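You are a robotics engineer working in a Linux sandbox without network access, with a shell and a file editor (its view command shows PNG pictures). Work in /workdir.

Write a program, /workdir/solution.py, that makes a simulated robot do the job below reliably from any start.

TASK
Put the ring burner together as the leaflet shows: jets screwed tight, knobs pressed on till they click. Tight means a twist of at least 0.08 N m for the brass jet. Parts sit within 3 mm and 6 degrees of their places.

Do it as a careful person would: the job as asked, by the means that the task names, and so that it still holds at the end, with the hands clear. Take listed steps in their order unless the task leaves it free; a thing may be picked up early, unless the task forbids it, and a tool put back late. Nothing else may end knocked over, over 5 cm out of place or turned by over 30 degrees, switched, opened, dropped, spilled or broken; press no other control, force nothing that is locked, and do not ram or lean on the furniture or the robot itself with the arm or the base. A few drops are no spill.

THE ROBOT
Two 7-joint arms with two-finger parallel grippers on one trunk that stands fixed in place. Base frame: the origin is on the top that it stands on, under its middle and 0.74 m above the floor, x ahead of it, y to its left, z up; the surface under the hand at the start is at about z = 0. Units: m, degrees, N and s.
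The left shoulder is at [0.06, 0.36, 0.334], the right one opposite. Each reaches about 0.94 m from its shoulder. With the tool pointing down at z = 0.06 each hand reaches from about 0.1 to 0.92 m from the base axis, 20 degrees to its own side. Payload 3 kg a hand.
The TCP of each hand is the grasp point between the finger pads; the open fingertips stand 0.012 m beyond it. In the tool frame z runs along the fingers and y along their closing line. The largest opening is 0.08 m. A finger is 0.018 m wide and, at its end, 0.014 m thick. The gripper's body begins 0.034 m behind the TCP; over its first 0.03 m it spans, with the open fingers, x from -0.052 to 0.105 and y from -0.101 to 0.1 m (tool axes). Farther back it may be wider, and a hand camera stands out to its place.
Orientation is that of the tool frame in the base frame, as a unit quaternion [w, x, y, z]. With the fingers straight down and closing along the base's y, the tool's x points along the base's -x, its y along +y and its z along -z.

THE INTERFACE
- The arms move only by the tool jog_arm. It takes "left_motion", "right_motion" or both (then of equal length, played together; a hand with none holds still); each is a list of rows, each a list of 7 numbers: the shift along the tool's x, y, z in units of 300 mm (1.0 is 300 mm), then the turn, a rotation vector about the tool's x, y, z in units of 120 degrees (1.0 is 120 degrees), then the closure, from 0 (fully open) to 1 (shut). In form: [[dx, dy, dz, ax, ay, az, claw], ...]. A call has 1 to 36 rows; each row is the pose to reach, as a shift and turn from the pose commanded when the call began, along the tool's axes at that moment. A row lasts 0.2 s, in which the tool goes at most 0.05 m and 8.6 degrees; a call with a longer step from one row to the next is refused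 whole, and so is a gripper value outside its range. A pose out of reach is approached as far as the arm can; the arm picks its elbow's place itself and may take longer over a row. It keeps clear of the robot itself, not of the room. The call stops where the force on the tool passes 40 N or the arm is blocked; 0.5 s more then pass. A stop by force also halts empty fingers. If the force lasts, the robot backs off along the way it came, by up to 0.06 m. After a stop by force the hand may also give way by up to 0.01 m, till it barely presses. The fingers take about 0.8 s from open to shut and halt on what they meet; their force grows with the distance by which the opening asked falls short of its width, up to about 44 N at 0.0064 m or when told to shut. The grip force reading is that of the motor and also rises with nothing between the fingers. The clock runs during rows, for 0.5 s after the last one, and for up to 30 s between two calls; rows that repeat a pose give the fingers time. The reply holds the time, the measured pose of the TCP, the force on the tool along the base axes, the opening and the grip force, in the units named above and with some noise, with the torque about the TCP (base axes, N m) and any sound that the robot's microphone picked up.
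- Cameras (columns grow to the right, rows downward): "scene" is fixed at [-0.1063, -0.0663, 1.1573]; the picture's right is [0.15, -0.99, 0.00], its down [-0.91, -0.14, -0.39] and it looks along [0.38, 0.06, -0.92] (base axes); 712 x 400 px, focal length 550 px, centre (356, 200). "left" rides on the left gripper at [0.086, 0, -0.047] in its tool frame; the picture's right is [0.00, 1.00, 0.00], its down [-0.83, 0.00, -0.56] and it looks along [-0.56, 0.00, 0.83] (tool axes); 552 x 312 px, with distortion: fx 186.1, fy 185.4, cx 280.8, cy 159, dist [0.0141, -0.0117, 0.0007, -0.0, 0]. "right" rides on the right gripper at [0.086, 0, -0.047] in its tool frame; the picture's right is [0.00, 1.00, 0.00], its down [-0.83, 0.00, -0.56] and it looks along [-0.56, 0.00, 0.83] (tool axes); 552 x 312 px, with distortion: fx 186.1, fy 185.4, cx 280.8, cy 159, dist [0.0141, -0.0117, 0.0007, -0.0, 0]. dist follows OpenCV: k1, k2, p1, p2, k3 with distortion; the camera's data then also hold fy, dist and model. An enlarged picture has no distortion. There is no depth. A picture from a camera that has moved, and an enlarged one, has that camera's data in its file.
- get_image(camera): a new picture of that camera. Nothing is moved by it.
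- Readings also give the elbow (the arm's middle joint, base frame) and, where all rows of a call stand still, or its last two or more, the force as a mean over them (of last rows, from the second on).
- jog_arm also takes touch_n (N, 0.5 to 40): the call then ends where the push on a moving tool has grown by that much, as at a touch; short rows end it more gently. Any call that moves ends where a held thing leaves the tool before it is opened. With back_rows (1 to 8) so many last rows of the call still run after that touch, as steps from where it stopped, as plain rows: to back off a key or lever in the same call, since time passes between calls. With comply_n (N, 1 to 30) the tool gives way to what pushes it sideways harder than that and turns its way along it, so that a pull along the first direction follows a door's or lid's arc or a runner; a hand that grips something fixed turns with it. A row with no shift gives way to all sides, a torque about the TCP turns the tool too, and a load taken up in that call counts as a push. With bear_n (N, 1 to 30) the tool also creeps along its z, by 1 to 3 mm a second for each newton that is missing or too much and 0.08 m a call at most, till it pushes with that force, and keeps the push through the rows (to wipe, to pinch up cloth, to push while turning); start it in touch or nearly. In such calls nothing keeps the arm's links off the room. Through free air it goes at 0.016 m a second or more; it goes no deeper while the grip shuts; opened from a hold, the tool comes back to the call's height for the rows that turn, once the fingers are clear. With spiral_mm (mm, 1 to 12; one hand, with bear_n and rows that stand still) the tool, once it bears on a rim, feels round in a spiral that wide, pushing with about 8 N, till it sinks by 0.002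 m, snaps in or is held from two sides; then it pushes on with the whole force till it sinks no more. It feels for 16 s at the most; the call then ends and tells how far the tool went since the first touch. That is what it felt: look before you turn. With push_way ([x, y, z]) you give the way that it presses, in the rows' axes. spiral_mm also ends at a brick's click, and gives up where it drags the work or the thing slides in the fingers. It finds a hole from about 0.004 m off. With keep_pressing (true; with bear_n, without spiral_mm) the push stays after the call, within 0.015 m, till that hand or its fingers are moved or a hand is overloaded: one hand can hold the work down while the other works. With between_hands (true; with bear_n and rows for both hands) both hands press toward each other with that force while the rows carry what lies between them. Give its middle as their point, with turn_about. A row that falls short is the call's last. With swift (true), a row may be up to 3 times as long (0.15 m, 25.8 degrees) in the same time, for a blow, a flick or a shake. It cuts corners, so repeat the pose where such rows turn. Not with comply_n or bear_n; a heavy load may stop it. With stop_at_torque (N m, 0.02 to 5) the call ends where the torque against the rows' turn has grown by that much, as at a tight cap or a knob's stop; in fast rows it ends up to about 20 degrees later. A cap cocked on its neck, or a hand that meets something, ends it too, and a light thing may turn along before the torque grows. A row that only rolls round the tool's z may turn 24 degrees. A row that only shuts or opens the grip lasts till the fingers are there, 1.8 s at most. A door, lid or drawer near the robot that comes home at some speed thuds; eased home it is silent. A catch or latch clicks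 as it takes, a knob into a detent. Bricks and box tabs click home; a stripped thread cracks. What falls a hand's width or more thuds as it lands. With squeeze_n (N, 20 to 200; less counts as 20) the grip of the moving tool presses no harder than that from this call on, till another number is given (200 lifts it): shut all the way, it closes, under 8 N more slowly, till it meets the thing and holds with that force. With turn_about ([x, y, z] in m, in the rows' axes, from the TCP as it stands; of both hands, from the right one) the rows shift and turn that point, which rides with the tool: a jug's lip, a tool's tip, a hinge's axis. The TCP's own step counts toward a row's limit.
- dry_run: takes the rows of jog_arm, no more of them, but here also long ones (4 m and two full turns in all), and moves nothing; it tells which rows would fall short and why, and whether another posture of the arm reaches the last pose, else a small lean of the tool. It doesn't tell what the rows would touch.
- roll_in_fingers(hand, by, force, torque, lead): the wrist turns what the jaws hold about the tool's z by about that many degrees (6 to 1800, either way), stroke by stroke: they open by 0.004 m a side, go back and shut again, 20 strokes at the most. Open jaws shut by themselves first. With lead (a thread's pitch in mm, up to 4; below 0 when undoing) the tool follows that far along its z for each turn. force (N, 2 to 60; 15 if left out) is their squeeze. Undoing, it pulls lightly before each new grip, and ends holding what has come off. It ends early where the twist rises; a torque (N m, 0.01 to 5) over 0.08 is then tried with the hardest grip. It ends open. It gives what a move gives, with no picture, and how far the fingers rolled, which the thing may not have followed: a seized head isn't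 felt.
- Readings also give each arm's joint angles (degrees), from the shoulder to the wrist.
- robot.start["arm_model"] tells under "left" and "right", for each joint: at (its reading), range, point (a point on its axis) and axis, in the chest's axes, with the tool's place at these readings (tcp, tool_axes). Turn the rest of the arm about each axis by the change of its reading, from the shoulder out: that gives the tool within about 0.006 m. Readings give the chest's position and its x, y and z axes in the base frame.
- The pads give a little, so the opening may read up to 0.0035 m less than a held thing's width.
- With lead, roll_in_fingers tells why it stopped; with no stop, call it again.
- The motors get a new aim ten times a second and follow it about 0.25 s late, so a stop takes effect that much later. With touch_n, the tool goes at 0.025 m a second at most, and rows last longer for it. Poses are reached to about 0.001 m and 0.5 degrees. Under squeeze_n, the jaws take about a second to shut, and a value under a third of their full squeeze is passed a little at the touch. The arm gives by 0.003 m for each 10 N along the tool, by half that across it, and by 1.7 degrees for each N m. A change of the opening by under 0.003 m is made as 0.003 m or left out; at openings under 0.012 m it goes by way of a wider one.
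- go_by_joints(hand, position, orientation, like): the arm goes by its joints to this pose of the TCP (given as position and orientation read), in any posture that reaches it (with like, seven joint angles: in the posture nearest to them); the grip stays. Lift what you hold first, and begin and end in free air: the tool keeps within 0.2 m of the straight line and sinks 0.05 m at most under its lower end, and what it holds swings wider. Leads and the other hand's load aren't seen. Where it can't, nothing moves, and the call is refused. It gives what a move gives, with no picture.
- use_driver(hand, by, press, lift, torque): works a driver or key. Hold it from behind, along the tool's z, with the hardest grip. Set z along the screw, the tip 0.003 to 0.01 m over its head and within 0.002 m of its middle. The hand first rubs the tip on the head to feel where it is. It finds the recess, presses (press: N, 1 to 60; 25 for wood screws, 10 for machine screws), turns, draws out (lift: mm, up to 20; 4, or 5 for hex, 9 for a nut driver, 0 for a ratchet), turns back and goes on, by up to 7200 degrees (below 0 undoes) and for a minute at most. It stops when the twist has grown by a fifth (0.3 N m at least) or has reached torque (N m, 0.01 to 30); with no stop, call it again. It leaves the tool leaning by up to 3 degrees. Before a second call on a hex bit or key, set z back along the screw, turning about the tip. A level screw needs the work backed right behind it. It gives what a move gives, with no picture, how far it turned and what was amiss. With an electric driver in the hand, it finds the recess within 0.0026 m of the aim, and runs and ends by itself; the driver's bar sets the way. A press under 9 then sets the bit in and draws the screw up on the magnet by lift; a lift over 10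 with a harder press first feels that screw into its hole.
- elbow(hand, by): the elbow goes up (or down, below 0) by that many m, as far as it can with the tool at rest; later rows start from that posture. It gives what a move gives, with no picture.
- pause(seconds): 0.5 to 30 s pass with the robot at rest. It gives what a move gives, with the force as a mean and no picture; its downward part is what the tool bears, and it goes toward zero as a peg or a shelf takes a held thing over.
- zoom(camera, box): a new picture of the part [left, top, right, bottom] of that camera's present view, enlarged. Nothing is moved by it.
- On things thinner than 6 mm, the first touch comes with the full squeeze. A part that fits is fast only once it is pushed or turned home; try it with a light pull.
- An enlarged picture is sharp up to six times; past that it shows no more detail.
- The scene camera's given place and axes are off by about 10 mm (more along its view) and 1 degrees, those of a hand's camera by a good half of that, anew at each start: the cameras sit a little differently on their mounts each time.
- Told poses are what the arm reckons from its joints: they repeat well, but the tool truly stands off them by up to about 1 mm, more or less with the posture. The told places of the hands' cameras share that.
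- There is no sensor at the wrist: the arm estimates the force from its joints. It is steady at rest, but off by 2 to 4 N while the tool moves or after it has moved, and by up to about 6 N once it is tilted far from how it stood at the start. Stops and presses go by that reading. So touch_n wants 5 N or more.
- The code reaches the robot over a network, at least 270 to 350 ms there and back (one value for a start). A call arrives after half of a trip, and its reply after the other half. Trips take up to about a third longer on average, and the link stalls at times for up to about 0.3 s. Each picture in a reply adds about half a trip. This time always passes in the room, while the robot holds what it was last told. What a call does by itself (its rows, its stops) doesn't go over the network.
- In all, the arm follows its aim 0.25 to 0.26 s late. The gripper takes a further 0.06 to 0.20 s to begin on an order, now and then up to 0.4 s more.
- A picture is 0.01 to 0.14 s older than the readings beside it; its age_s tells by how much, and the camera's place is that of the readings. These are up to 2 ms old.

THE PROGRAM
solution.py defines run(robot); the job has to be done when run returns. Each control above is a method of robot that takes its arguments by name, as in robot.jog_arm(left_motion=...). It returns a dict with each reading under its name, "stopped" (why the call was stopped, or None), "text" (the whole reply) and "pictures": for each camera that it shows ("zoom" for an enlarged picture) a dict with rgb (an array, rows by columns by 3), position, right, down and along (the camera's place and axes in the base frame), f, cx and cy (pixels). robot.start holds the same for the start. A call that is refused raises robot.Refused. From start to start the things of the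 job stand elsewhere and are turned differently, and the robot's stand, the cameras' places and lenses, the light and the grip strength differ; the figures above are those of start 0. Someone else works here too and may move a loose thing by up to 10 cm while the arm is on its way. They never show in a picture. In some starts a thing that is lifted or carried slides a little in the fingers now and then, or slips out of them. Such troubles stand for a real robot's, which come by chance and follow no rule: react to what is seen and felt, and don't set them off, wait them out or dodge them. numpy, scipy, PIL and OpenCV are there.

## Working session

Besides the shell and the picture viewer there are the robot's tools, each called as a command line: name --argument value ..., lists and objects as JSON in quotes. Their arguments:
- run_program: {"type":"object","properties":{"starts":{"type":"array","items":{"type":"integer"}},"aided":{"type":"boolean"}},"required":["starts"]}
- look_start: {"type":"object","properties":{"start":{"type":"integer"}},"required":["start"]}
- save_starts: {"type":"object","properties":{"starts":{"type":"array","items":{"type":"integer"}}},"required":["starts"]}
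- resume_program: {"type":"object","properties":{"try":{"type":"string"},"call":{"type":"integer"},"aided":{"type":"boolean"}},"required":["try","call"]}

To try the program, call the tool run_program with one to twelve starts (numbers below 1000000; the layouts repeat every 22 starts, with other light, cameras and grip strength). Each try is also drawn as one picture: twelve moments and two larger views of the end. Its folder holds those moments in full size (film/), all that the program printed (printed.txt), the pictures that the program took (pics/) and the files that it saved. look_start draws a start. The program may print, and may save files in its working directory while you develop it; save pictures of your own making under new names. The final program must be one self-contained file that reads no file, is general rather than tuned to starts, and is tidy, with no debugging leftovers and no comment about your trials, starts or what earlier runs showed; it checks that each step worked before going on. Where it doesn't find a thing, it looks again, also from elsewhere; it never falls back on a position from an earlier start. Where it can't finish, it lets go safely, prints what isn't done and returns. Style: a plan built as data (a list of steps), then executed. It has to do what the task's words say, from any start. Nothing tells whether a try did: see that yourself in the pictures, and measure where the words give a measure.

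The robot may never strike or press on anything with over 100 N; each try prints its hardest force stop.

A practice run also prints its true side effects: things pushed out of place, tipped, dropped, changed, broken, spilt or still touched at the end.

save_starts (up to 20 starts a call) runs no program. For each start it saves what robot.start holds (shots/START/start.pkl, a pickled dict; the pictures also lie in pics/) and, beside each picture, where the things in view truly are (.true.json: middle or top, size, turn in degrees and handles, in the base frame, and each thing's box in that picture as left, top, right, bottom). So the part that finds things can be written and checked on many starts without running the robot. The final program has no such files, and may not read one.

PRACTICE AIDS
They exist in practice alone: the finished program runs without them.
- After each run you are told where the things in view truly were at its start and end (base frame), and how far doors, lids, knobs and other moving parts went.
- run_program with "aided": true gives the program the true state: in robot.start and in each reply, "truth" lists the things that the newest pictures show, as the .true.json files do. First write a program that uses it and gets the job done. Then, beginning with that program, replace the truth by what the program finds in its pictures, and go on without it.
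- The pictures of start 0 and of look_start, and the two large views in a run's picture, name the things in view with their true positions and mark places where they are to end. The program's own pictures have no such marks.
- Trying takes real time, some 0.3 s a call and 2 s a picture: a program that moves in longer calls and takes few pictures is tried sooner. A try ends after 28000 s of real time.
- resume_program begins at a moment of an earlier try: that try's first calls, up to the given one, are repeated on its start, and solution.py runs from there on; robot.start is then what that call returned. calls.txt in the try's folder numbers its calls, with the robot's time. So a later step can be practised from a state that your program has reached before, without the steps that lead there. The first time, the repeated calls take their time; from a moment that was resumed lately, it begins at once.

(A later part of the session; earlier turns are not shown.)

```bash
cd /workdir && cat src/d_vision.py src/e_arm.py
```

```text
# ---------------------------------------------------------------- pictures

HUES = {"red": (-20, 9), "copper": (9, 30), "brass": (30, 60)}
MARGIN = 32
GRID = 1.5 * MM


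def square(count):
    """All whole steps in a plane up to that many each way."""
    return np.indices((2 * count + 1,) * 2).reshape(2, -1).T - count


def blurred(image, sigma):
    return cv2.GaussianBlur(image, (0, 0), sigma)


class View:
    """A picture of a hand camera, reduced to its edges and its colours."""

    def __init__(self, picture, arm):
        axes = Rotation.from_matrix(np.c_[picture["right"], picture["down"], picture["along"]]).as_matrix()
        self.told, self.arm, self.gap = pose(picture["position"], axes), arm, arm.gap
        self.tool = self.told @ inverse(CAMERA)
        self.focus, self.centre = picture["f"], np.array([picture["cx"], picture["cy"]]) - 0.5
        self.size = np.array(picture["rgb"].shape[1::-1])
        self.hand = [(FINGER, self.tool @ T) for T in finger_places(arm.gap)] + [(PALM, self.tool)]
        self.balls = arm.links.balls(arm.q)[UPPER_BALLS]
        image = blurred(picture["rgb"].astype(np.float32), 1.0)
        self.find_edges(2.2 * image - 1.2 * image.mean(2, keepdims=True))
        self.find_colours(image)
        self.fields = {}

    def find_edges(self, image):
        across, down = (cv2.Sobel(image, -1, dx, 1 - dx, scale=1 / 8) for dx in (1, 0))
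        xx, xy, yy = ((a * b).mean(2) for a, b in ((across, across), (across, down), (down, down)))
        slope = np.sqrt((xx + yy + np.hypot(xx - yy, 2 * xy)) / 2)
        heading = np.arctan2(blurred(2 * xy, 1.0), blurred(xx - yy, 1.0)) / 2
        rows, columns = np.indices(slope.shape, np.float32)
        before, after, far_before, far_after = (
            cv2.remap(slope, columns + step * np.cos(heading), rows + step * np.sin(heading), cv2.INTER_LINEAR,
                      borderMode=cv2.BORDER_REPLICATE) for step in (-1, 1, -3, 3))
        light = np.sqrt(image.mean(2) + 10)
        sharpness = (slope - np.minimum(far_before, far_after)) / light
        grain = np.median(slope / light) + 0.01
        weight = np.clip((sharpness / grain - 1.5) / 4, 0, 1)
        ridge = (slope > before) & (slope >= after) & (weight > 0)
        ridge[:3] = ridge[-3:] = ridge[:, :3] = ridge[:, -3:] = False
        self.headings, self.weights = heading[ridge], weight[ridge]
        offset = (before - after)[ridge] / (2 * (before + after - 2 * slope)[ridge])
        self.edgels = np.c_[columns[ridge] + offset * np.cos(self.headings), rows[ridge] + offset * np.sin(self.headings)]

    def find_colours(self, image):
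        hue, saturation, value = cv2.split(cv2.cvtColor(image, cv2.COLOR_RGB2HSV))
        hue = (hue + 180) % 360 - 180
        vivid = (saturation > 0.42) & (saturation * value > 14)
        self.colours = {name: vivid & (hue >= low) & (hue < high) for name, (low, high) in HUES.items()}
        self.colours["grey"] = ~vivid
        width = int(np.clip(34 * MM * self.scale(self.cast(self.centre, 40 * MM)), 51, 251))
        around = cv2.morphologyEx(value, cv2.MORPH_CLOSE, np.ones((width, width), np.uint8))
        self.colours["black"] = ~vivid & (value < 0.5 * around)

    @property
    def camera(self):
        return self.told @ self.arm.mount

    @property
    def eye(self):
        return self.camera[:3, 3]

    def project(self, points):
        seen = apply(inverse(self.camera), points)
        return self.centre + self.focus * seen[..., :2] / np.maximum(seen[..., 2:], 5 * MM)

    def cast(self, pixels, height):
        """The points at that height which the pixels show."""
        rays = np.insert((pixels - self.centre) / self.focus, 2, 1, axis=-1) @ self.camera[:3, :3].T
        return self.eye + rays * (height - self.eye[2]) / np.minimum(rays[..., 2:], -0.05)

    def scale(self, point):
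        """Pixels for each metre at the point."""
        return self.focus / np.linalg.norm(point - self.eye)

    def holds(self, points, border=4):
        pixels = self.project(points)
        return np.all((pixels >= border) & (pixels < self.size - border), axis=-1)

    def sees(self, points, bodies):
        """Which points are in the picture and not behind the bodies or the robot."""
        seen = self.holds(points)
        way, far = unit(points - self.eye), np.linalg.norm(points - self.eye, axis=1)
        along = np.clip(way @ (self.balls - self.eye).T, 0, far[:, None])
        misses = np.linalg.norm(self.eye + along[..., None] * way[:, None] - self.balls, axis=2)
        seen &= (misses > BALL_RADIUS[UPPER_BALLS]).all(1)
        for shape, T in self.hand + list(bodies):
            back = inverse(T)
            seen[seen] = ~shape.hides(apply(back, points[seen]), apply(back, self.eye))
        return seen

    def outline(self, shape, T, bodies):
        """Points and tangents, in the shape's frame, of those of its edges that this picture can show."""
        thin = max(1, int(2.5 / (shape.step * self.scale(apply(T, shape.middle)))))
        points, tangents = shape.edges(apply(inverse(T), self.eye), thin)
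        seen = self.sees(apply(T, points), bodies)
        return points[seen], tangents[seen]

    def draw(self, T, points, tangents):
        """Pixels, normals' headings and foreshortening of a shape's edge points."""
        points, tangents = apply(T, points), tangents @ T[:3, :3].T
        pixels = self.project(points)
        way = self.project(points + 0.1 * MM * tangents) - pixels
        along = np.sum(tangents * unit(points - self.eye), axis=1)
        return pixels, np.arctan2(-way[:, 0], way[:, 1]), np.sqrt(np.maximum(1 - along ** 2, 0))

    def field(self, cell):
        """The edges on a grid of that many pixels, as complex numbers with their doubled heading."""
        if cell not in self.fields:
            grid = np.zeros((*self.size[::-1], 2), np.float32)
            columns, rows = np.round(self.edgels).astype(int).T
            grid[rows, columns] = self.weights[:, None] * np.c_[np.cos(2 * self.headings), np.sin(2 * self.headings)]
            sigma = 0.3 + 0.6 * cell
            grid = (2.7 * sigma * blurred(grid, sigma))[::cell, ::cell] @ np.array([1, 1j], np.complex64)
            self.fields[cell] = np.pad(grid / np.maximum(1, np.abs(grid)), 2 * MARGIN)
        return self.fields[cell]

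    def answers(self, pixels, headings, lengths, cell, shifts):
        """For each shift on the grid, how many of the edge points the picture bears out."""
        field = self.field(cell)
        at = np.clip(np.round(pixels / cell).astype(int) + 2 * MARGIN, MARGIN, np.array(field.shape[::-1]) - MARGIN - 1)
        strides = np.array([1, field.shape[1]])
        found = field.ravel()[at @ strides + (shifts @ strides)[:, None]]
        return (found @ (lengths * np.exp(-2j * headings)).astype(np.complex64)).real

    def matches(self, shape, T, outline, reach):
        """Pairs the picture's edges with a shape's: the outline's index, the error in pixels, the weight, the slope."""
        pixels, headings, _ = self.draw(T, *outline)
        points, scale = apply(T, outline[0]), self.scale(apply(T, shape.middle))
        reach, spacing = max(reach * scale, 1.3), max(shape.step * scale, 2.5)
        near = np.all((self.edgels > pixels.min(0) - reach) & (self.edgels < pixels.max(0) + reach), axis=1)
        edgels, found = self.edgels[near], self.headings[near]
        lever = 1.2 * np.hypot(reach, spacing)
        tree = cKDTree(np.c_[pixels, lever * np.cos(2 * headings), lever * np.sin(2 * headings)])
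        index = tree.query(np.c_[edgels, lever * np.cos(2 * found), lever * np.sin(2 * found)], 4)[1]
        normals = np.c_[np.cos(headings), np.sin(headings)]
        offsets = edgels[:, None] - pixels[index]
        errors = np.sum(offsets * normals[index], axis=2)
        aside = np.maximum(np.sum(offsets ** 2, axis=2) - errors ** 2, 0) / spacing ** 2
        misfit = (errors / reach) ** 2 + aside ** 2 + (2 * np.sin(found[:, None] - headings[index])) ** 2
        best = np.arange(len(index)), misfit.argmin(1)
        weights = self.weights[near] * np.maximum(1 - misfit[best], 0) ** 2 / (2 + 20 * (0.1 * MM * scale) ** 2)
        slopes = np.stack([np.sum((self.project(points + 1e-5 * way) - pixels) * normals, axis=1) / 1e-5
                           for way in np.eye(3)], -1)
        return index[best], errors[best], weights, slopes[index[best]]

    def covered(self, shape, T):
        """The pixels on or close to the shape."""
        pixels = np.indices(self.size[::-1] // 4)[::-1].reshape(2, -1).T * 4 + 1.5
        hit = shape.hides(apply(inverse(T), self.cast(pixels, -20 * MM)), apply(inverse(T), self.eye))
        hit = cv2.dilate(hit.reshape(self.size[::-1] // 4).astype(np.uint8), np.ones((3, 3)))
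        return cv2.resize(hit, tuple(map(int, self.size)), interpolation=cv2.INTER_NEAREST) > 0

    def explain(self, shape, T, colours=(), spared=np.False_):
        """Takes out what a known body accounts for: its edges, and all that has its colours within its outline."""
        pixels, headings, _ = self.draw(T, *shape.edges(apply(inverse(T), self.eye)))
        reach = max(2.0, 0.8 * shape.step * self.scale(apply(T, shape.middle)))
        known = cKDTree(np.c_[pixels, reach * np.cos(2 * headings), reach * np.sin(2 * headings)])
        keep = known.query(np.c_[self.edgels, reach * np.cos(2 * self.headings), reach * np.sin(2 * self.headings)],
                           distance_upper_bound=reach)[0] > reach
        covered = self.covered(shape, T) & ~spared if colours else None
        for name in colours:
            own = cv2.dilate(self.colours[name].astype(np.uint8), np.ones((3, 3))) & covered
            keep &= own[tuple(np.round(self.edgels).astype(int).T[::-1])] == 0
            self.colours[name] = self.colours[name] & ~covered
        self.edgels, self.headings, self.weights = self.edgels[keep], self.headings[keep], self.weights[keep]
        self.fields = {}

    def hints(self, colour):
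        """For each pixel, how many pixels away something of that colour is."""
        mask = self.colours[colour].astype(np.uint8)
        if colour == "grey":
            edges = np.zeros(mask.shape, np.float32)
            edges[tuple(np.round(self.edgels).astype(int).T[::-1])] = self.weights ** 2
            scale = MM * self.scale(self.cast(self.centre, 0))
            mask &= blurred(edges, 6 * scale) * scale > 0.04
        return cv2.distanceTransform(1 - cv2.morphologyEx(mask, cv2.MORPH_OPEN, np.ones((4, 4))), cv2.DIST_L2, 3)


def slide(shape, T, views, reach):
    """The level shift of a pose within reach that the views bear out best, and its score."""
    middle, count = apply(T, shape.middle), 0
    shifts = np.insert(square(int(reach / GRID) + 1) * GRID, 2, 0, axis=1)
    scores = np.zeros(len(shifts))
    for view in views:
        cell = max(1, int(round(GRID * view.scale(middle))))
        pixels, headings, lengths = view.draw(T, *shape.sketch(apply(inverse(T), view.eye)))
        steps = np.clip(np.round((view.project(middle + shifts) - view.project(middle)) / cell), -MARGIN, MARGIN)
        scores += view.answers(pixels, headings, lengths, cell, steps.astype(int))
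        count += lengths.sum()
    return shifted(T, shifts[scores.argmax()]), scores.max() / np.sqrt(count)


def certainty(shift, degrees, axes=np.eye(3)):
    """The information matrix of a pose known to so many mm and degrees along and about the axes."""
    spread = np.r_[np.broadcast_to(shift, 3) * MM, np.radians(np.broadcast_to(degrees, 3))]
    frame = np.kron(np.eye(2), axes)
    return frame @ np.diag(spread ** -2.0) @ frame.T


def offset(shape, T, origin):
    """The step, as shift of the middle and turn, from the pose origin to T."""
    return np.r_[apply(T, shape.middle) - apply(origin, shape.middle), spin_vector(T[:3, :3] @ origin[:3, :3].T)]


def fit(shape, T, views, prior, bodies=(), expected=None, reaches=(3, 1.6, 0.9, 0.5)):
    """Draws a pose onto the views' edges while the prior holds it to the expected one; also gives its information."""
    expected, drawn_at = T if expected is None else expected, None
    for reach in reaches:
        for _ in range(6):
            if drawn_at is None or apart(T, drawn_at)[0] > 3 * MM or apart(T, drawn_at)[1] > 4:
                outlines, drawn_at = [(view, view.outline(shape, T, bodies)) for view in views], T
            H, g = prior.copy(), -prior @ offset(shape, T, expected)
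            for view, outline in outlines:
                if len(outline[0]) > 12:
                    index, errors, weights, slopes = view.matches(shape, T, outline, reach * MM)
                    J = np.c_[slopes, np.cross((outline[0][index] - shape.middle) @ T[:3, :3].T, slopes)]
                    H, g = H + J.T @ (J * weights[:, None]), g + J.T @ (weights * errors)
            step = 1.3 * np.linalg.solve(H, g)
            T = shifted(turned(T, spin(step[3:]), apply(T, shape.middle)), step[:3])
            if np.linalg.norm(step[:3]) + shape.radius * np.linalg.norm(step[3:]) < 0.08 * reach * MM:
                break
    return T, H


def agreement(shape, T, views, bodies=(), colour=None):
    """The share of a shape's edge points that the views bear out, their number, and how often it is taken in."""
    hits = total = cover = 0.0
    for view in views:
        points, tangents = shape.edges(apply(inverse(T), view.eye), thin=2)
        seen = view.sees(apply(T, points), bodies)
        if seen.sum() > 5:
            cell = max(1, int(round(0.45 * MM * view.scale(apply(T, shape.middle)))))
            pixels, headings, lengths = view.draw(T, points[seen], tangents[seen])
            borne_out = view.answers(pixels, headings, lengths, cell, square(1)).max()
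            hits += borne_out * (tint(shape, T, view, bodies, colour) if colour else 1)
            total += lengths.sum()
            cover += seen.mean()
    return hits / max(total, 1), total, cover


def tint(shape, T, view, bodies, colour):
    """The share of the shape's visible surface that has the colour."""
    points = shape.skin()[::max(1, len(shape.skin()) // 150)]
    points = apply(T, points[~shape.hides(points, apply(inverse(T), view.eye))])
    columns, rows = np.round(view.project(points[view.sees(points, bodies)])).astype(int).T
    return min(1.0, view.colours[colour][rows, columns].mean() / 0.65) if len(rows) else 1.0


def calibrate(arm, views, frame_at):
    """Sets the arm's camera mount from several views of the frame, and gives the frame's pose."""

    def unpack(x):
        return pose(x[:3], spin(x[3:6])), pose((*x[6:8], BOARD_TOP), spin(x[8] * Z))

    def residuals(x, sightings):
        mount, frame = unpack(x)
        return np.concatenate([W @ offset(FRAME, told @ mount @ T, frame) for told, T, W in sightings]
                              + [x[:3] / (8 * MM), x[3:6] / 0.015])

    for reach, depths in (30, range(-24, 25, 4)), (6, (0,)), (2, (0,)):
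        sightings = []
        for view in views:
            T = max((slide(FRAME, shifted(frame_at, depth * MM * Z), [view], reach * MM) for depth in depths),
                    key=lambda found: found[1])[0]
            T, H = fit(FRAME, T, [view], certainty(10, (1, 1, 3)), reaches=(6, 4, 2.5, 1.5, 0.9, 0.5))
            if agreement(FRAME, T, [view])[0] > 0.3:
                spread = np.linalg.inv(H) + np.linalg.inv(certainty(0.4, 0.06))
                sightings.append((view.told, inverse(view.camera) @ T, np.linalg.cholesky(np.linalg.inv(spread)).T))
        if len(sightings) < 3:
            raise Setback(f"the {arm.name} camera did not make out the frame")
        start = np.r_[np.zeros(6), frame_at[:2, 3], spin_vector(frame_at[:3, :3])[2]]
        arm.mount, frame_at = unpack(least_squares(residuals, start, args=(sightings,), x_scale=MM,
                                                   loss="soft_l1", f_scale=2).x)
    return frame_at
# ---------------------------------------------------------------- one arm

FULL_GAP = 80 * MM
PICTURE_SIZE, PICTURE_CENTRE, PICTURE_FOCUS = np.array([552, 312]), np.array([280.8, 159]), 186


class Setback(Exception):
    """A step did not come out as planned."""


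class Shortfall(Setback):
    """A move ended short of its goal."""


class Refusal(Shortfall):
    """The robot refused a call and did not move."""


def hindrance(reply):
    """What kept a move from its end, or None."""
    if reply["stopped"]:
        return reply["stopped"].split(" (the")[0]
    return "out of reach" if "out of reach" in reply["text"] else None


class Arm:
    """T is the tool's measured pose, aim its commanded one, and held_at a held part's pose in the tool's frame."""

    def __init__(self, robot, name):
        self.robot, self.name = robot, name
        self.links = Linkage(robot.start["arm_model"][name], robot.start["chest position"])
        self.mount = np.eye(4)
        self.held = self.held_at = self.held_width = None
        self.read(robot.start)
        self.closure = float(np.clip(1 - self.gap / FULL_GAP, 0, 1))

    def read(self, reply):
        w, *xyz = reply[f"{self.name}_orientation"]
        self.T = self.aim = pose(reply[f"{self.name}_position"], Rotation.from_quat([*xyz, w]).as_matrix())
        self.q = np.radians(reply[f"{self.name}_joint angles"]) * self.links.signs
        self.gap = reply[f"{self.name}_finger_gap"]
        self.force = np.array(reply[f"{self.name}_contact_force"])

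    def call(self, control, goal=None, **arguments):
        """Runs a control that should end at the goal, and watches over the held part."""
        gap = self.gap
        try:
            reply = getattr(self.robot, control)(**arguments)
        except self.robot.Refused as refusal:
            raise Refusal(f"{control} was refused: {refusal}") from None
        self.read(reply)
        if goal is not None and not hindrance(reply) and close(self.T, goal, 1.6, 1.2):
            self.aim = goal
        if self.held and (heard := reply["text"].partition("heard:")[2].split("\n")[0]):
            self.held.clicked = "snap" in heard or "click" in heard or (self.held.clicked and "pop" not in heard)
        if self.held and ("left the tool" in (reply["stopped"] or "") or self.gap < gap - 6 * MM):
            lost, self.held = self.held, None
            raise Setback(f"the {lost.kind.name} slipped out of the fingers")
        return reply

    def require(self, goal, reply):
        if hindrance(reply) or not close(self.T, goal, 15, 8):
            raise Shortfall(f"the {self.name} arm did not arrive ({hindrance(reply) or 'it ended elsewhere'})")

    def motion(self, path):
        steps = [np.eye(4) if T is self.aim else inverse(self.aim) @ T for T in path]
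        return {f"{self.name}_motion": [
            [*map(float, step[:3, 3] / 0.3), *map(float, np.degrees(spin_vector(step[:3, :3])) / 120), self.closure]
            for step in steps]}

    def jog(self, path, **options):
        return self.call("jog_arm", None if "bear_n" in options else path[-1], **self.motion(path), **options)

    def can_reach(self, goal):
        return "fall short" not in self.robot.dry_run(**self.motion(between(self.aim, goal)))["text"]

    def glide(self, goal, step=30 * MM, step_degrees=5.0):
        """Moves along the straight way to the goal, easing in and out."""
        distance, degrees = apart(self.aim, goal)
        count = int(np.ceil(1.5 * max(distance / step, degrees / step_degrees, 0.1)))
        path = blend(self.aim, goal, (1 - np.cos(np.pi * np.arange(1, count + 1) / count)) / 2)
        for first in range(0, count, 36):
            self.require(path[first:first + 36][-1], self.jog(path[first:first + 36]))

    def creep(self, goal, step=5 * MM):
        """Moves slowly to the goal and stops at a touch; tells whether it got there."""
        self.jog(between(self.aim, goal, step, 2)[:36], touch_n=10)
        return apart(self.T, goal)[0] < 3 * MM

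    def trim(self, goal):
        """Makes up for the sag under a load."""
        for _ in range(2):
            if not close(self.T, goal, 0.9, 0.5):
                self.jog(blend(self.aim, goal @ inverse(self.T) @ self.aim, [0.8]))

    def bear(self, way, force, seconds, **options):
        """Pushes along a direction of the room with that force, for so long."""
        return self.jog([self.aim] * min(36, int(seconds / 0.2) + 1), bear_n=force,
                        push_way=(way @ self.aim[:3, :3]).tolist(), **options)

    def swing(self, q, halvings=3):
        """Moves straight in the joints' space into the posture q, in legs that keep the tool near a straight line."""
        poses = self.links.tool(np.linspace(self.q, q, 9))
        goal, way = poses[-1], poses[:, :3, 3]
        bulge = np.linalg.norm(way - np.linspace(way[0], way[-1], 9), axis=1).max()
        if bulge < 0.17 and way[:, 2].min() > way[[0, -1], 2].min() - 0.035 or not halvings:
            *xyz, w = map(float, Rotation.from_matrix(goal[:3, :3]).as_quat())
            try:
                return self.require(goal, self.call(
                    "go_by_joints", goal, hand=self.name, position=goal[:3, 3].tolist(), orientation=[w, *xyz],
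                    like=np.degrees(q * self.links.signs).tolist()))
            except Refusal:
                if not halvings:
                    return self.glide(goal)
        for stop in (self.q + q) / 2, q:
            self.swing(stop, halvings - 1)

    def set_gap(self, gap):
        self.closure = float(np.clip(1 - gap / FULL_GAP, 0, 1))
        self.jog([self.aim])

    def pixels(self, points, T=None):
        """Where the points lie in the hand camera's whole picture with the tool at T."""
        seen = apply(inverse((self.T if T is None else T) @ CAMERA @ self.mount), points)
        return PICTURE_CENTRE + PICTURE_FOCUS * seen[..., :2] / np.maximum(seen[..., 2:], 10 * MM)

    def look(self, points, border):
        """An enlarged picture that takes in the points and a border around them."""
        around = np.reshape(points, (-1, 1, 3)) + border * np.vstack([np.eye(3), -np.eye(3)])
        pixels = np.clip(self.pixels(around.reshape(-1, 3)), 0, PICTURE_SIZE)
        half = PICTURE_SIZE / 2 * max(1 / 6, *np.ptp(pixels, axis=0) / PICTURE_SIZE)
        middle = np.clip((pixels.min(0) + pixels.max(0)) / 2, half, PICTURE_SIZE - half)
        box = [int(round(edge)) for edge in (*middle - half, *middle + half)]
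        return View(self.robot.zoom(camera=self.name, box=box)["pictures"]["zoom"], self)
```

```bash
cd /workdir && cat plan.sh tmp/t16.py hook.py mk.py dev.py; (export OMP_NUM_THREADS=1 OPENBLAS_NUM_THREADS=1; nohup ./plan.sh "11 12 13 14" "15 16 17 21" > tmp/plan_a.txt 2>&1 &)
```

```text
#!/bin/bash
# plan.sh "starts a" "starts b"
export OMP_NUM_THREADS=1 OPENBLAS_NUM_THREADS=1
timeout ${T:-570} python tmp/t16.py $1 > tmp/o1 2>&1 &
timeout ${T:-570} python tmp/t16.py $2 > tmp/o2 2>&1; wait
cat tmp/o1 tmp/o2 | sed 's/ R[23]//g'
exec(open('/workdir/vdev.py').read())
import os; exec(os.environ.get('SET',''))
def world(s):
    r,arms,V,tr,Fs=calibrated(s,['none']); job=Job(r,build_plan()); room=job.room; room.arms=list(arms.values()); room.board=room.frame=blend(*Fs.values(),[.5])[0]
    for a in room.arms: a.q=Room.parked(a); a.T=a.aim=a.links.tool(a.q)
    for name,Ts in pickle.load(open(f'data/found{s}.pkl','rb')).items():
        for T in Ts:
            room.things.append(Thing(KINDS[name],T))
            if name=='pan support': room.holders.append(resting(HOLDER, swing(T[:3, 2], Z) @ T[:3, :3], np.r_[T[:2, 3], BOARD_TOP]))
    return job,room
def go(room,m,held=None):
    """checks the route; returns number of stops"""
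    arm=m.arm; o=room.other(arm); r=''
    if room.passage(o).route(room.passage(o).raised(o.q),Room.parked(o)) is None: r='NOPARK'
    o.q=Room.parked(o); o.T=o.links.tool(o.q); P=room.passage(arm); q0=P.raised(arm.q); st=P.route(q0,m.q); r=r or (('VIA' if P.route(q0,Room.parked(arm)) and P.route(Room.parked(arm),m.q) else 'NOROUTE') if st is None else len(st))
    arm.q=m.q; arm.T=arm.aim=arm.links.tool(m.q); return r
if __name__=='__main__':
  for s in map(int,sys.argv[1:]):
    job,room=world(s); t0=time.time(); out=[]
    for step in job.plan.values():
        t=time.time(); txt=''
        if os.environ.get('ONLY') and os.environ['ONLY'] not in step.name:
            th=job.loose(step.kind)[0]; th.T=job.seat(step); th.fitted=True; job.done[step.name]=th; continue
        for k in range(5):
            things=job.loose(step.kind); m,th=job.taking(things)
            if m is None:
                o=job.in_the_way(things); txt+=f' BLOCKED at {things[0].T[:3,3].round(3)} t{angle(things[0].T[:3,2],Z):.0f} by {o and o.kind.name}'
                if o is None: th=things[0]; break
                m,th=job.taking([o])
            arm=m.arm; arm.gap=m.gap; r=go(room,m); arm.held,arm.held_at,arm.held_width=th,m.held_at,m.width; arm.gap=m.width; T0=th.T; th.T=None
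            txt+=f' {arm.name[0]}{m.cost:.0f}'+(f'/t{angle(m.final[:3,2],-Z):.0f}' if m.final[2,2]>-.99 else '')+(f' R{r}' if r!=1 else '')+(' SWEEP' if m.gap-m.width>.019 else '')
            m2=job.seating(arm) if th.kind is step.kind else None
            if m2: r=go(room,m2); txt+=(f' R{r}' if r!=1 else ''); arm.held=None; break
            m2,aim=job.planner(th.kind).parking(arm,True); forced=0
            if not m2: txt+=' NOPLACE'; arm.held=None; break
            r=go(room,m2); txt+=f' down{aim}{"!"*forced}'+(f' R{r}' if r!=1 else ''); th.T=come_to_rest(th.kind,m2.final@arm.held_at,aim); arm.held=None
        th.T=job.seat(step); th.fitted=True; job.done[step.name]=th
        out.append(f'{step.kind.name[-7:]}{txt}'+(f' {time.time()-t:.0f}s' if time.time()-t>25 else ''))
    print('==',s,f'{time.time()-t0:.0f}s','|'.join(out),flush=True)
# ---- dev hook (not part of the final program)
import base64, pickle, time, traceback, zlib
DEV = pickle.loads(zlib.decompress(base64.b85decode(DEVDATA)))
NAMES={'mixing tube':'tube','copper air collar':'collar','burner ring':'burner ring','centre burner cup':'cup','brass flame ring':'flame ring','brass flame cap':'flame cap','pan support':'pan support','brass jet':'jet'}
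class D: n=0; t=0; truth=[]; views=[]; depth=0; f=open('log.txt','w'); job=None; cpu=time.process_time()
def log(*a): print(f'{D.n:4d} {D.t:6.1f} '+' '*D.depth+' '.join(map(str,a)),file=D.f,flush=True)
def f3(v): return '('+' '.join(f'{x*1000:.1f}' for x in v)+')'
def fT(T): return 'None' if T is None else f3(T[:3,3])+f' t{angle(T[:3,2],Z):.1f}'
class Spy:
    def __init__(s,r): s.r=r; s.start=r.start; s.Refused=r.Refused
    def __getattr__(s,name):
        def call(**k):
            D.n+=1
            try: rep=getattr(s.r,name)(**k)
            except s.Refused as e: log('REFUSED',name,e,np.round(k.get('like',0)).astype(int).tolist()); raise
            D.t=rep.get('time',D.t)
            if rep.get('truth'): D.truth=rep['truth']
            if name not in('zoom','dry_run'):
                h=k.get('hand') or ('left' if 'left_motion' in k else 'right')
                opt={a:(np.round(b,2).tolist() if a=='push_way' else b) for a,b in k.items() if a not in('left_motion','right_motion','hand','position','orientation','like')}
                w,*xyz=rep[h+'_orientation']; R=Rotation.from_quat([*xyz,w]).as_matrix()
                extra=[l for l in rep['text'].split('\n') if not any(l.startswith(p) for p in("head pan","left joints","right joints",'left_','right_','time','chest','truth'))]
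                log('.',name[:4],h[0],len(k.get(h+'_motion',[])) or '',opt or '',f3(rep[h+'_position']),f't{angle(R[:,2],-Z):.0f}','F',np.round(rep[h+'_contact_force']).astype(int).tolist(),f"g{rep[h+'_finger_gap']*1000:.1f}",'q'+','.join(str(round(x)) for x in rep[h+'_joint angles'])+f" off{np.abs(np.subtract(rep[h+'_joint angles'],k['like'])).max():.0f}" if name=='go_by_joints' else '',rep['stopped'] or '',' '.join(extra)[:400])
            return rep
        return call
def versus(kind,T):
    tt=[x for x in D.truth if isinstance(x,dict) and NAMES.get(x['name'])==kind.name]
    if T is None or not tt: return ''
    m=apply(T,kind.shape.middle); b=min(tt,key=lambda x:np.linalg.norm(m-x['centre']))
    return f"err {f3(m-b['centre'])} true tilt {b['tilt']}" if np.linalg.norm(m-b['centre'])<0.04 else 'no truth near'
def note(tag,arm,kind,T):
    D.views.append(dict(n=D.n,tag=tag,hand=arm.name,T=arm.T,q=arm.q,gap=arm.gap,mount=arm.mount,kind=kind.name,pose=T,frame=D.job.room.frame,board=D.job.room.board,held=arm.held and (arm.held.kind.name,arm.held_at),
        things=[(t.kind.name,t.T,t.fitted) for t in D.job.room.things],holders=list(D.job.room.holders),oq=D.job.room.other(arm).q,truth=D.truth))
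    pickle.dump(D.views,open('views.pkl','wb'))
def trace(cls,name,after=None):
    raw=cls.__dict__[name]; fn=getattr(cls,name)
    def w(*a,**k):
        log('>',name,*[x.name for x in a if isinstance(x,Step)]); D.depth+=1; r=None; t=time.process_time()
        try: r=fn(*a,**k); return r
        except Setback as e: log('! '+str(e)); raise
        finally:
            D.depth-=1
            if after:
                try: after(r,*a[1:])
                except Exception as e: log('hook',repr(e))
            if time.process_time()-t>8: log('< cpu',name,round(time.process_time()-t))
    setattr(cls,name,w)
def a_spot(r,arm,th): log('= spot',fT(th.T),versus(th.kind,th.T)); note('spot',arm,th.kind,th.T)
def a_held(r,arm): T=arm.T@arm.held_at; log('= held',f3(arm.held_at[:3,3]),np.degrees(arm.held_at[:3,2]).round(1),versus(arm.held.kind,T)); note('held',arm,arm.held.kind,T)
def a_seat(r,arm,step): log('= seat off',f3(r[:3,3]-(D.job.room.frame@step.seat)[:3,3])); note('seat',arm,step.kind,r)
def a_check(r,arm,step,th): log('= check',th.T is not None and f3(th.T[:3,3]-(D.job.room.frame@step.seat)[:3,3]),fT(th.T),versus(th.kind,th.T)); note('check',arm,th.kind,th.T)
def a_plan(r,*a): log('= plan',*((r[0].arm.name,f'cost {r[0].cost:.1f} final',f3(r[0].final[:3,3]),f'tilt {np.degrees(np.arcsin(r[0].final[2,0])):.0f} gap {r[0].gap*1000:.0f}','q',np.degrees(r[0].q).round().astype(int).tolist()) if r and r[0] else ['none']))
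for n,a in dict(take_stock=None,spot=a_spot,measure_held=a_held,measure_seat=a_seat,grasp=None,let_go=None,set_down=None,bring=None,lower=None,check=a_check,fit_part=None).items(): trace(Job,n,a)
trace(Job,'taking',a_plan)
trace(Job,'follow_frame',lambda r,v: log('= frame moved',r,fT(D.job.room.frame)))
_agree=agreement
def agreement(shape,T,views,*a,**k):
    r=_agree(shape,T,views,*a,**k)
    if shape is FRAME and a: log(f'= frame share {r[0]:.2f}/{r[1]:.0f}')
    return r
real_run=run
def run(robot):
    t0=time.time(); key=tuple(np.round(robot.start['left_position'],3))+tuple(np.round(robot.start['right_position'],3)); c=DEV.get(key); spy=Spy(robot); init=Job.__init__; carry=Job.carry_out
    def new_init(s,*a):
        init(s,*a); D.job=s
        if c and CACHE:
            for arm in s.room.arms: arm.mount=c['mount'][arm.name]
            s.room.board=s.room.frame=c['frame']
            for name,Ts in c['found'].items():
                for T in Ts:
                    s.room.things.append(Thing(KINDS[name],T))
                    if name=='pan support': s.room.holders.append(resting(HOLDER,swing(T[:3,2],Z)@T[:3,:3],np.r_[T[:2,3],BOARD_TOP]))
    def new_carry(s,step):
        if c and c['s'] in ONLY and not any(w in step.name for w in ONLY[c['s']]): return
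        if time.time()-t0>LIMIT: raise Setback('dev time limit')
        try: carry(s,step)
        except Setback as e:
            if not GO_ON: raise
            print('GIVEN UP',step.name,e)
    Job.__init__=new_init; Job.carry_out=new_carry
    try: real_run(spy)
    except Exception: print(traceback.format_exc()[-900:]); log(traceback.format_exc())
    print(f'real {time.time()-t0:.0f} cpu {time.process_time()-D.cpu:.0f} sim {D.t:.0f} calls {D.n}')
"""python mk.py 'python settings' : builds solution.py with the dev hook"""
import sys,pickle,zlib,base64,numpy as np,dev,os
dev.load(globals(),'a')
if not os.path.exists('data/keys.pkl'):
    K={}
    for s in range(22):
        st=pickle.load(open(f'data/survey{s}.pkl','rb'))['start']; K[s]=tuple(np.round(st['left_position'],3))+tuple(np.round(st['right_position'],3))
    pickle.dump(K,open('data/keys.pkl','wb'))
K=pickle.load(open('data/keys.pkl','rb')); assert len(set(K.values()))==22; C={}
for s in range(22):
    m={h:pickle.load(open(f'data/mount{s}{h}.pkl','rb')) for h in('left','right')}
    C[K[s]]=dict(s=s,mount={h:m[h][0] for h in m},frame=blend(m['left'][1],m['right'][1],[.5])[0],found=pickle.load(open(f'data/found{s}.pkl','rb')))
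s=dev.source()+f"\n\nDEVDATA={base64.b85encode(zlib.compress(pickle.dumps(C)))!r}\nCACHE=True; GO_ON=True; ONLY={{}}; LIMIT=3000\n"+open('hook.py').read()+'\n'+'\n'.join(sys.argv[1:])+'\n'
compile(s,'solution.py','exec'); open('solution.py','w').write(s); print('built',len(s))
"""dev helpers: load modules into one namespace; python dev.py [extra files] builds solution.py"""
import glob,pickle,sys,time,json
def source(upto='z'):
    return '\n\n'.join(open(f).read().rstrip('\n')+'\n' for f in sorted(glob.glob('/workdir/src/*.py')) if f.split('/')[-1][0]<=upto)
def load(g,upto='z'):
    for f in sorted(glob.glob('/workdir/src/*.py')):
        if f.split('/')[-1][0]<=upto: exec(compile(open(f).read(),f,'exec'),g)
    g['np'].set_printoptions(precision=4,suppress=True,linewidth=200)
def montage(out,ims,cols):
    import numpy as np,cv2
    H=max(i.shape[0] for i in ims);W=max(i.shape[1] for i in ims)
    M=np.zeros(((len(ims)+cols-1)//cols*H,cols*W,3),np.uint8)
    for k,i in enumerate(ims): M[k//cols*H:k//cols*H+i.shape[0],k%cols*W:k%cols*W+i.shape[1]]=i
    cv2.imwrite(out,M[:,:,::-1])
if __name__=='__main__':
    s=source()+''.join('\n\n'+open(f).read() for f in sys.argv[1:])
    compile(s,'solution.py','exec'); open('/workdir/solution.py','w').write(s); print(len(s.splitlines()),'lines')
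```

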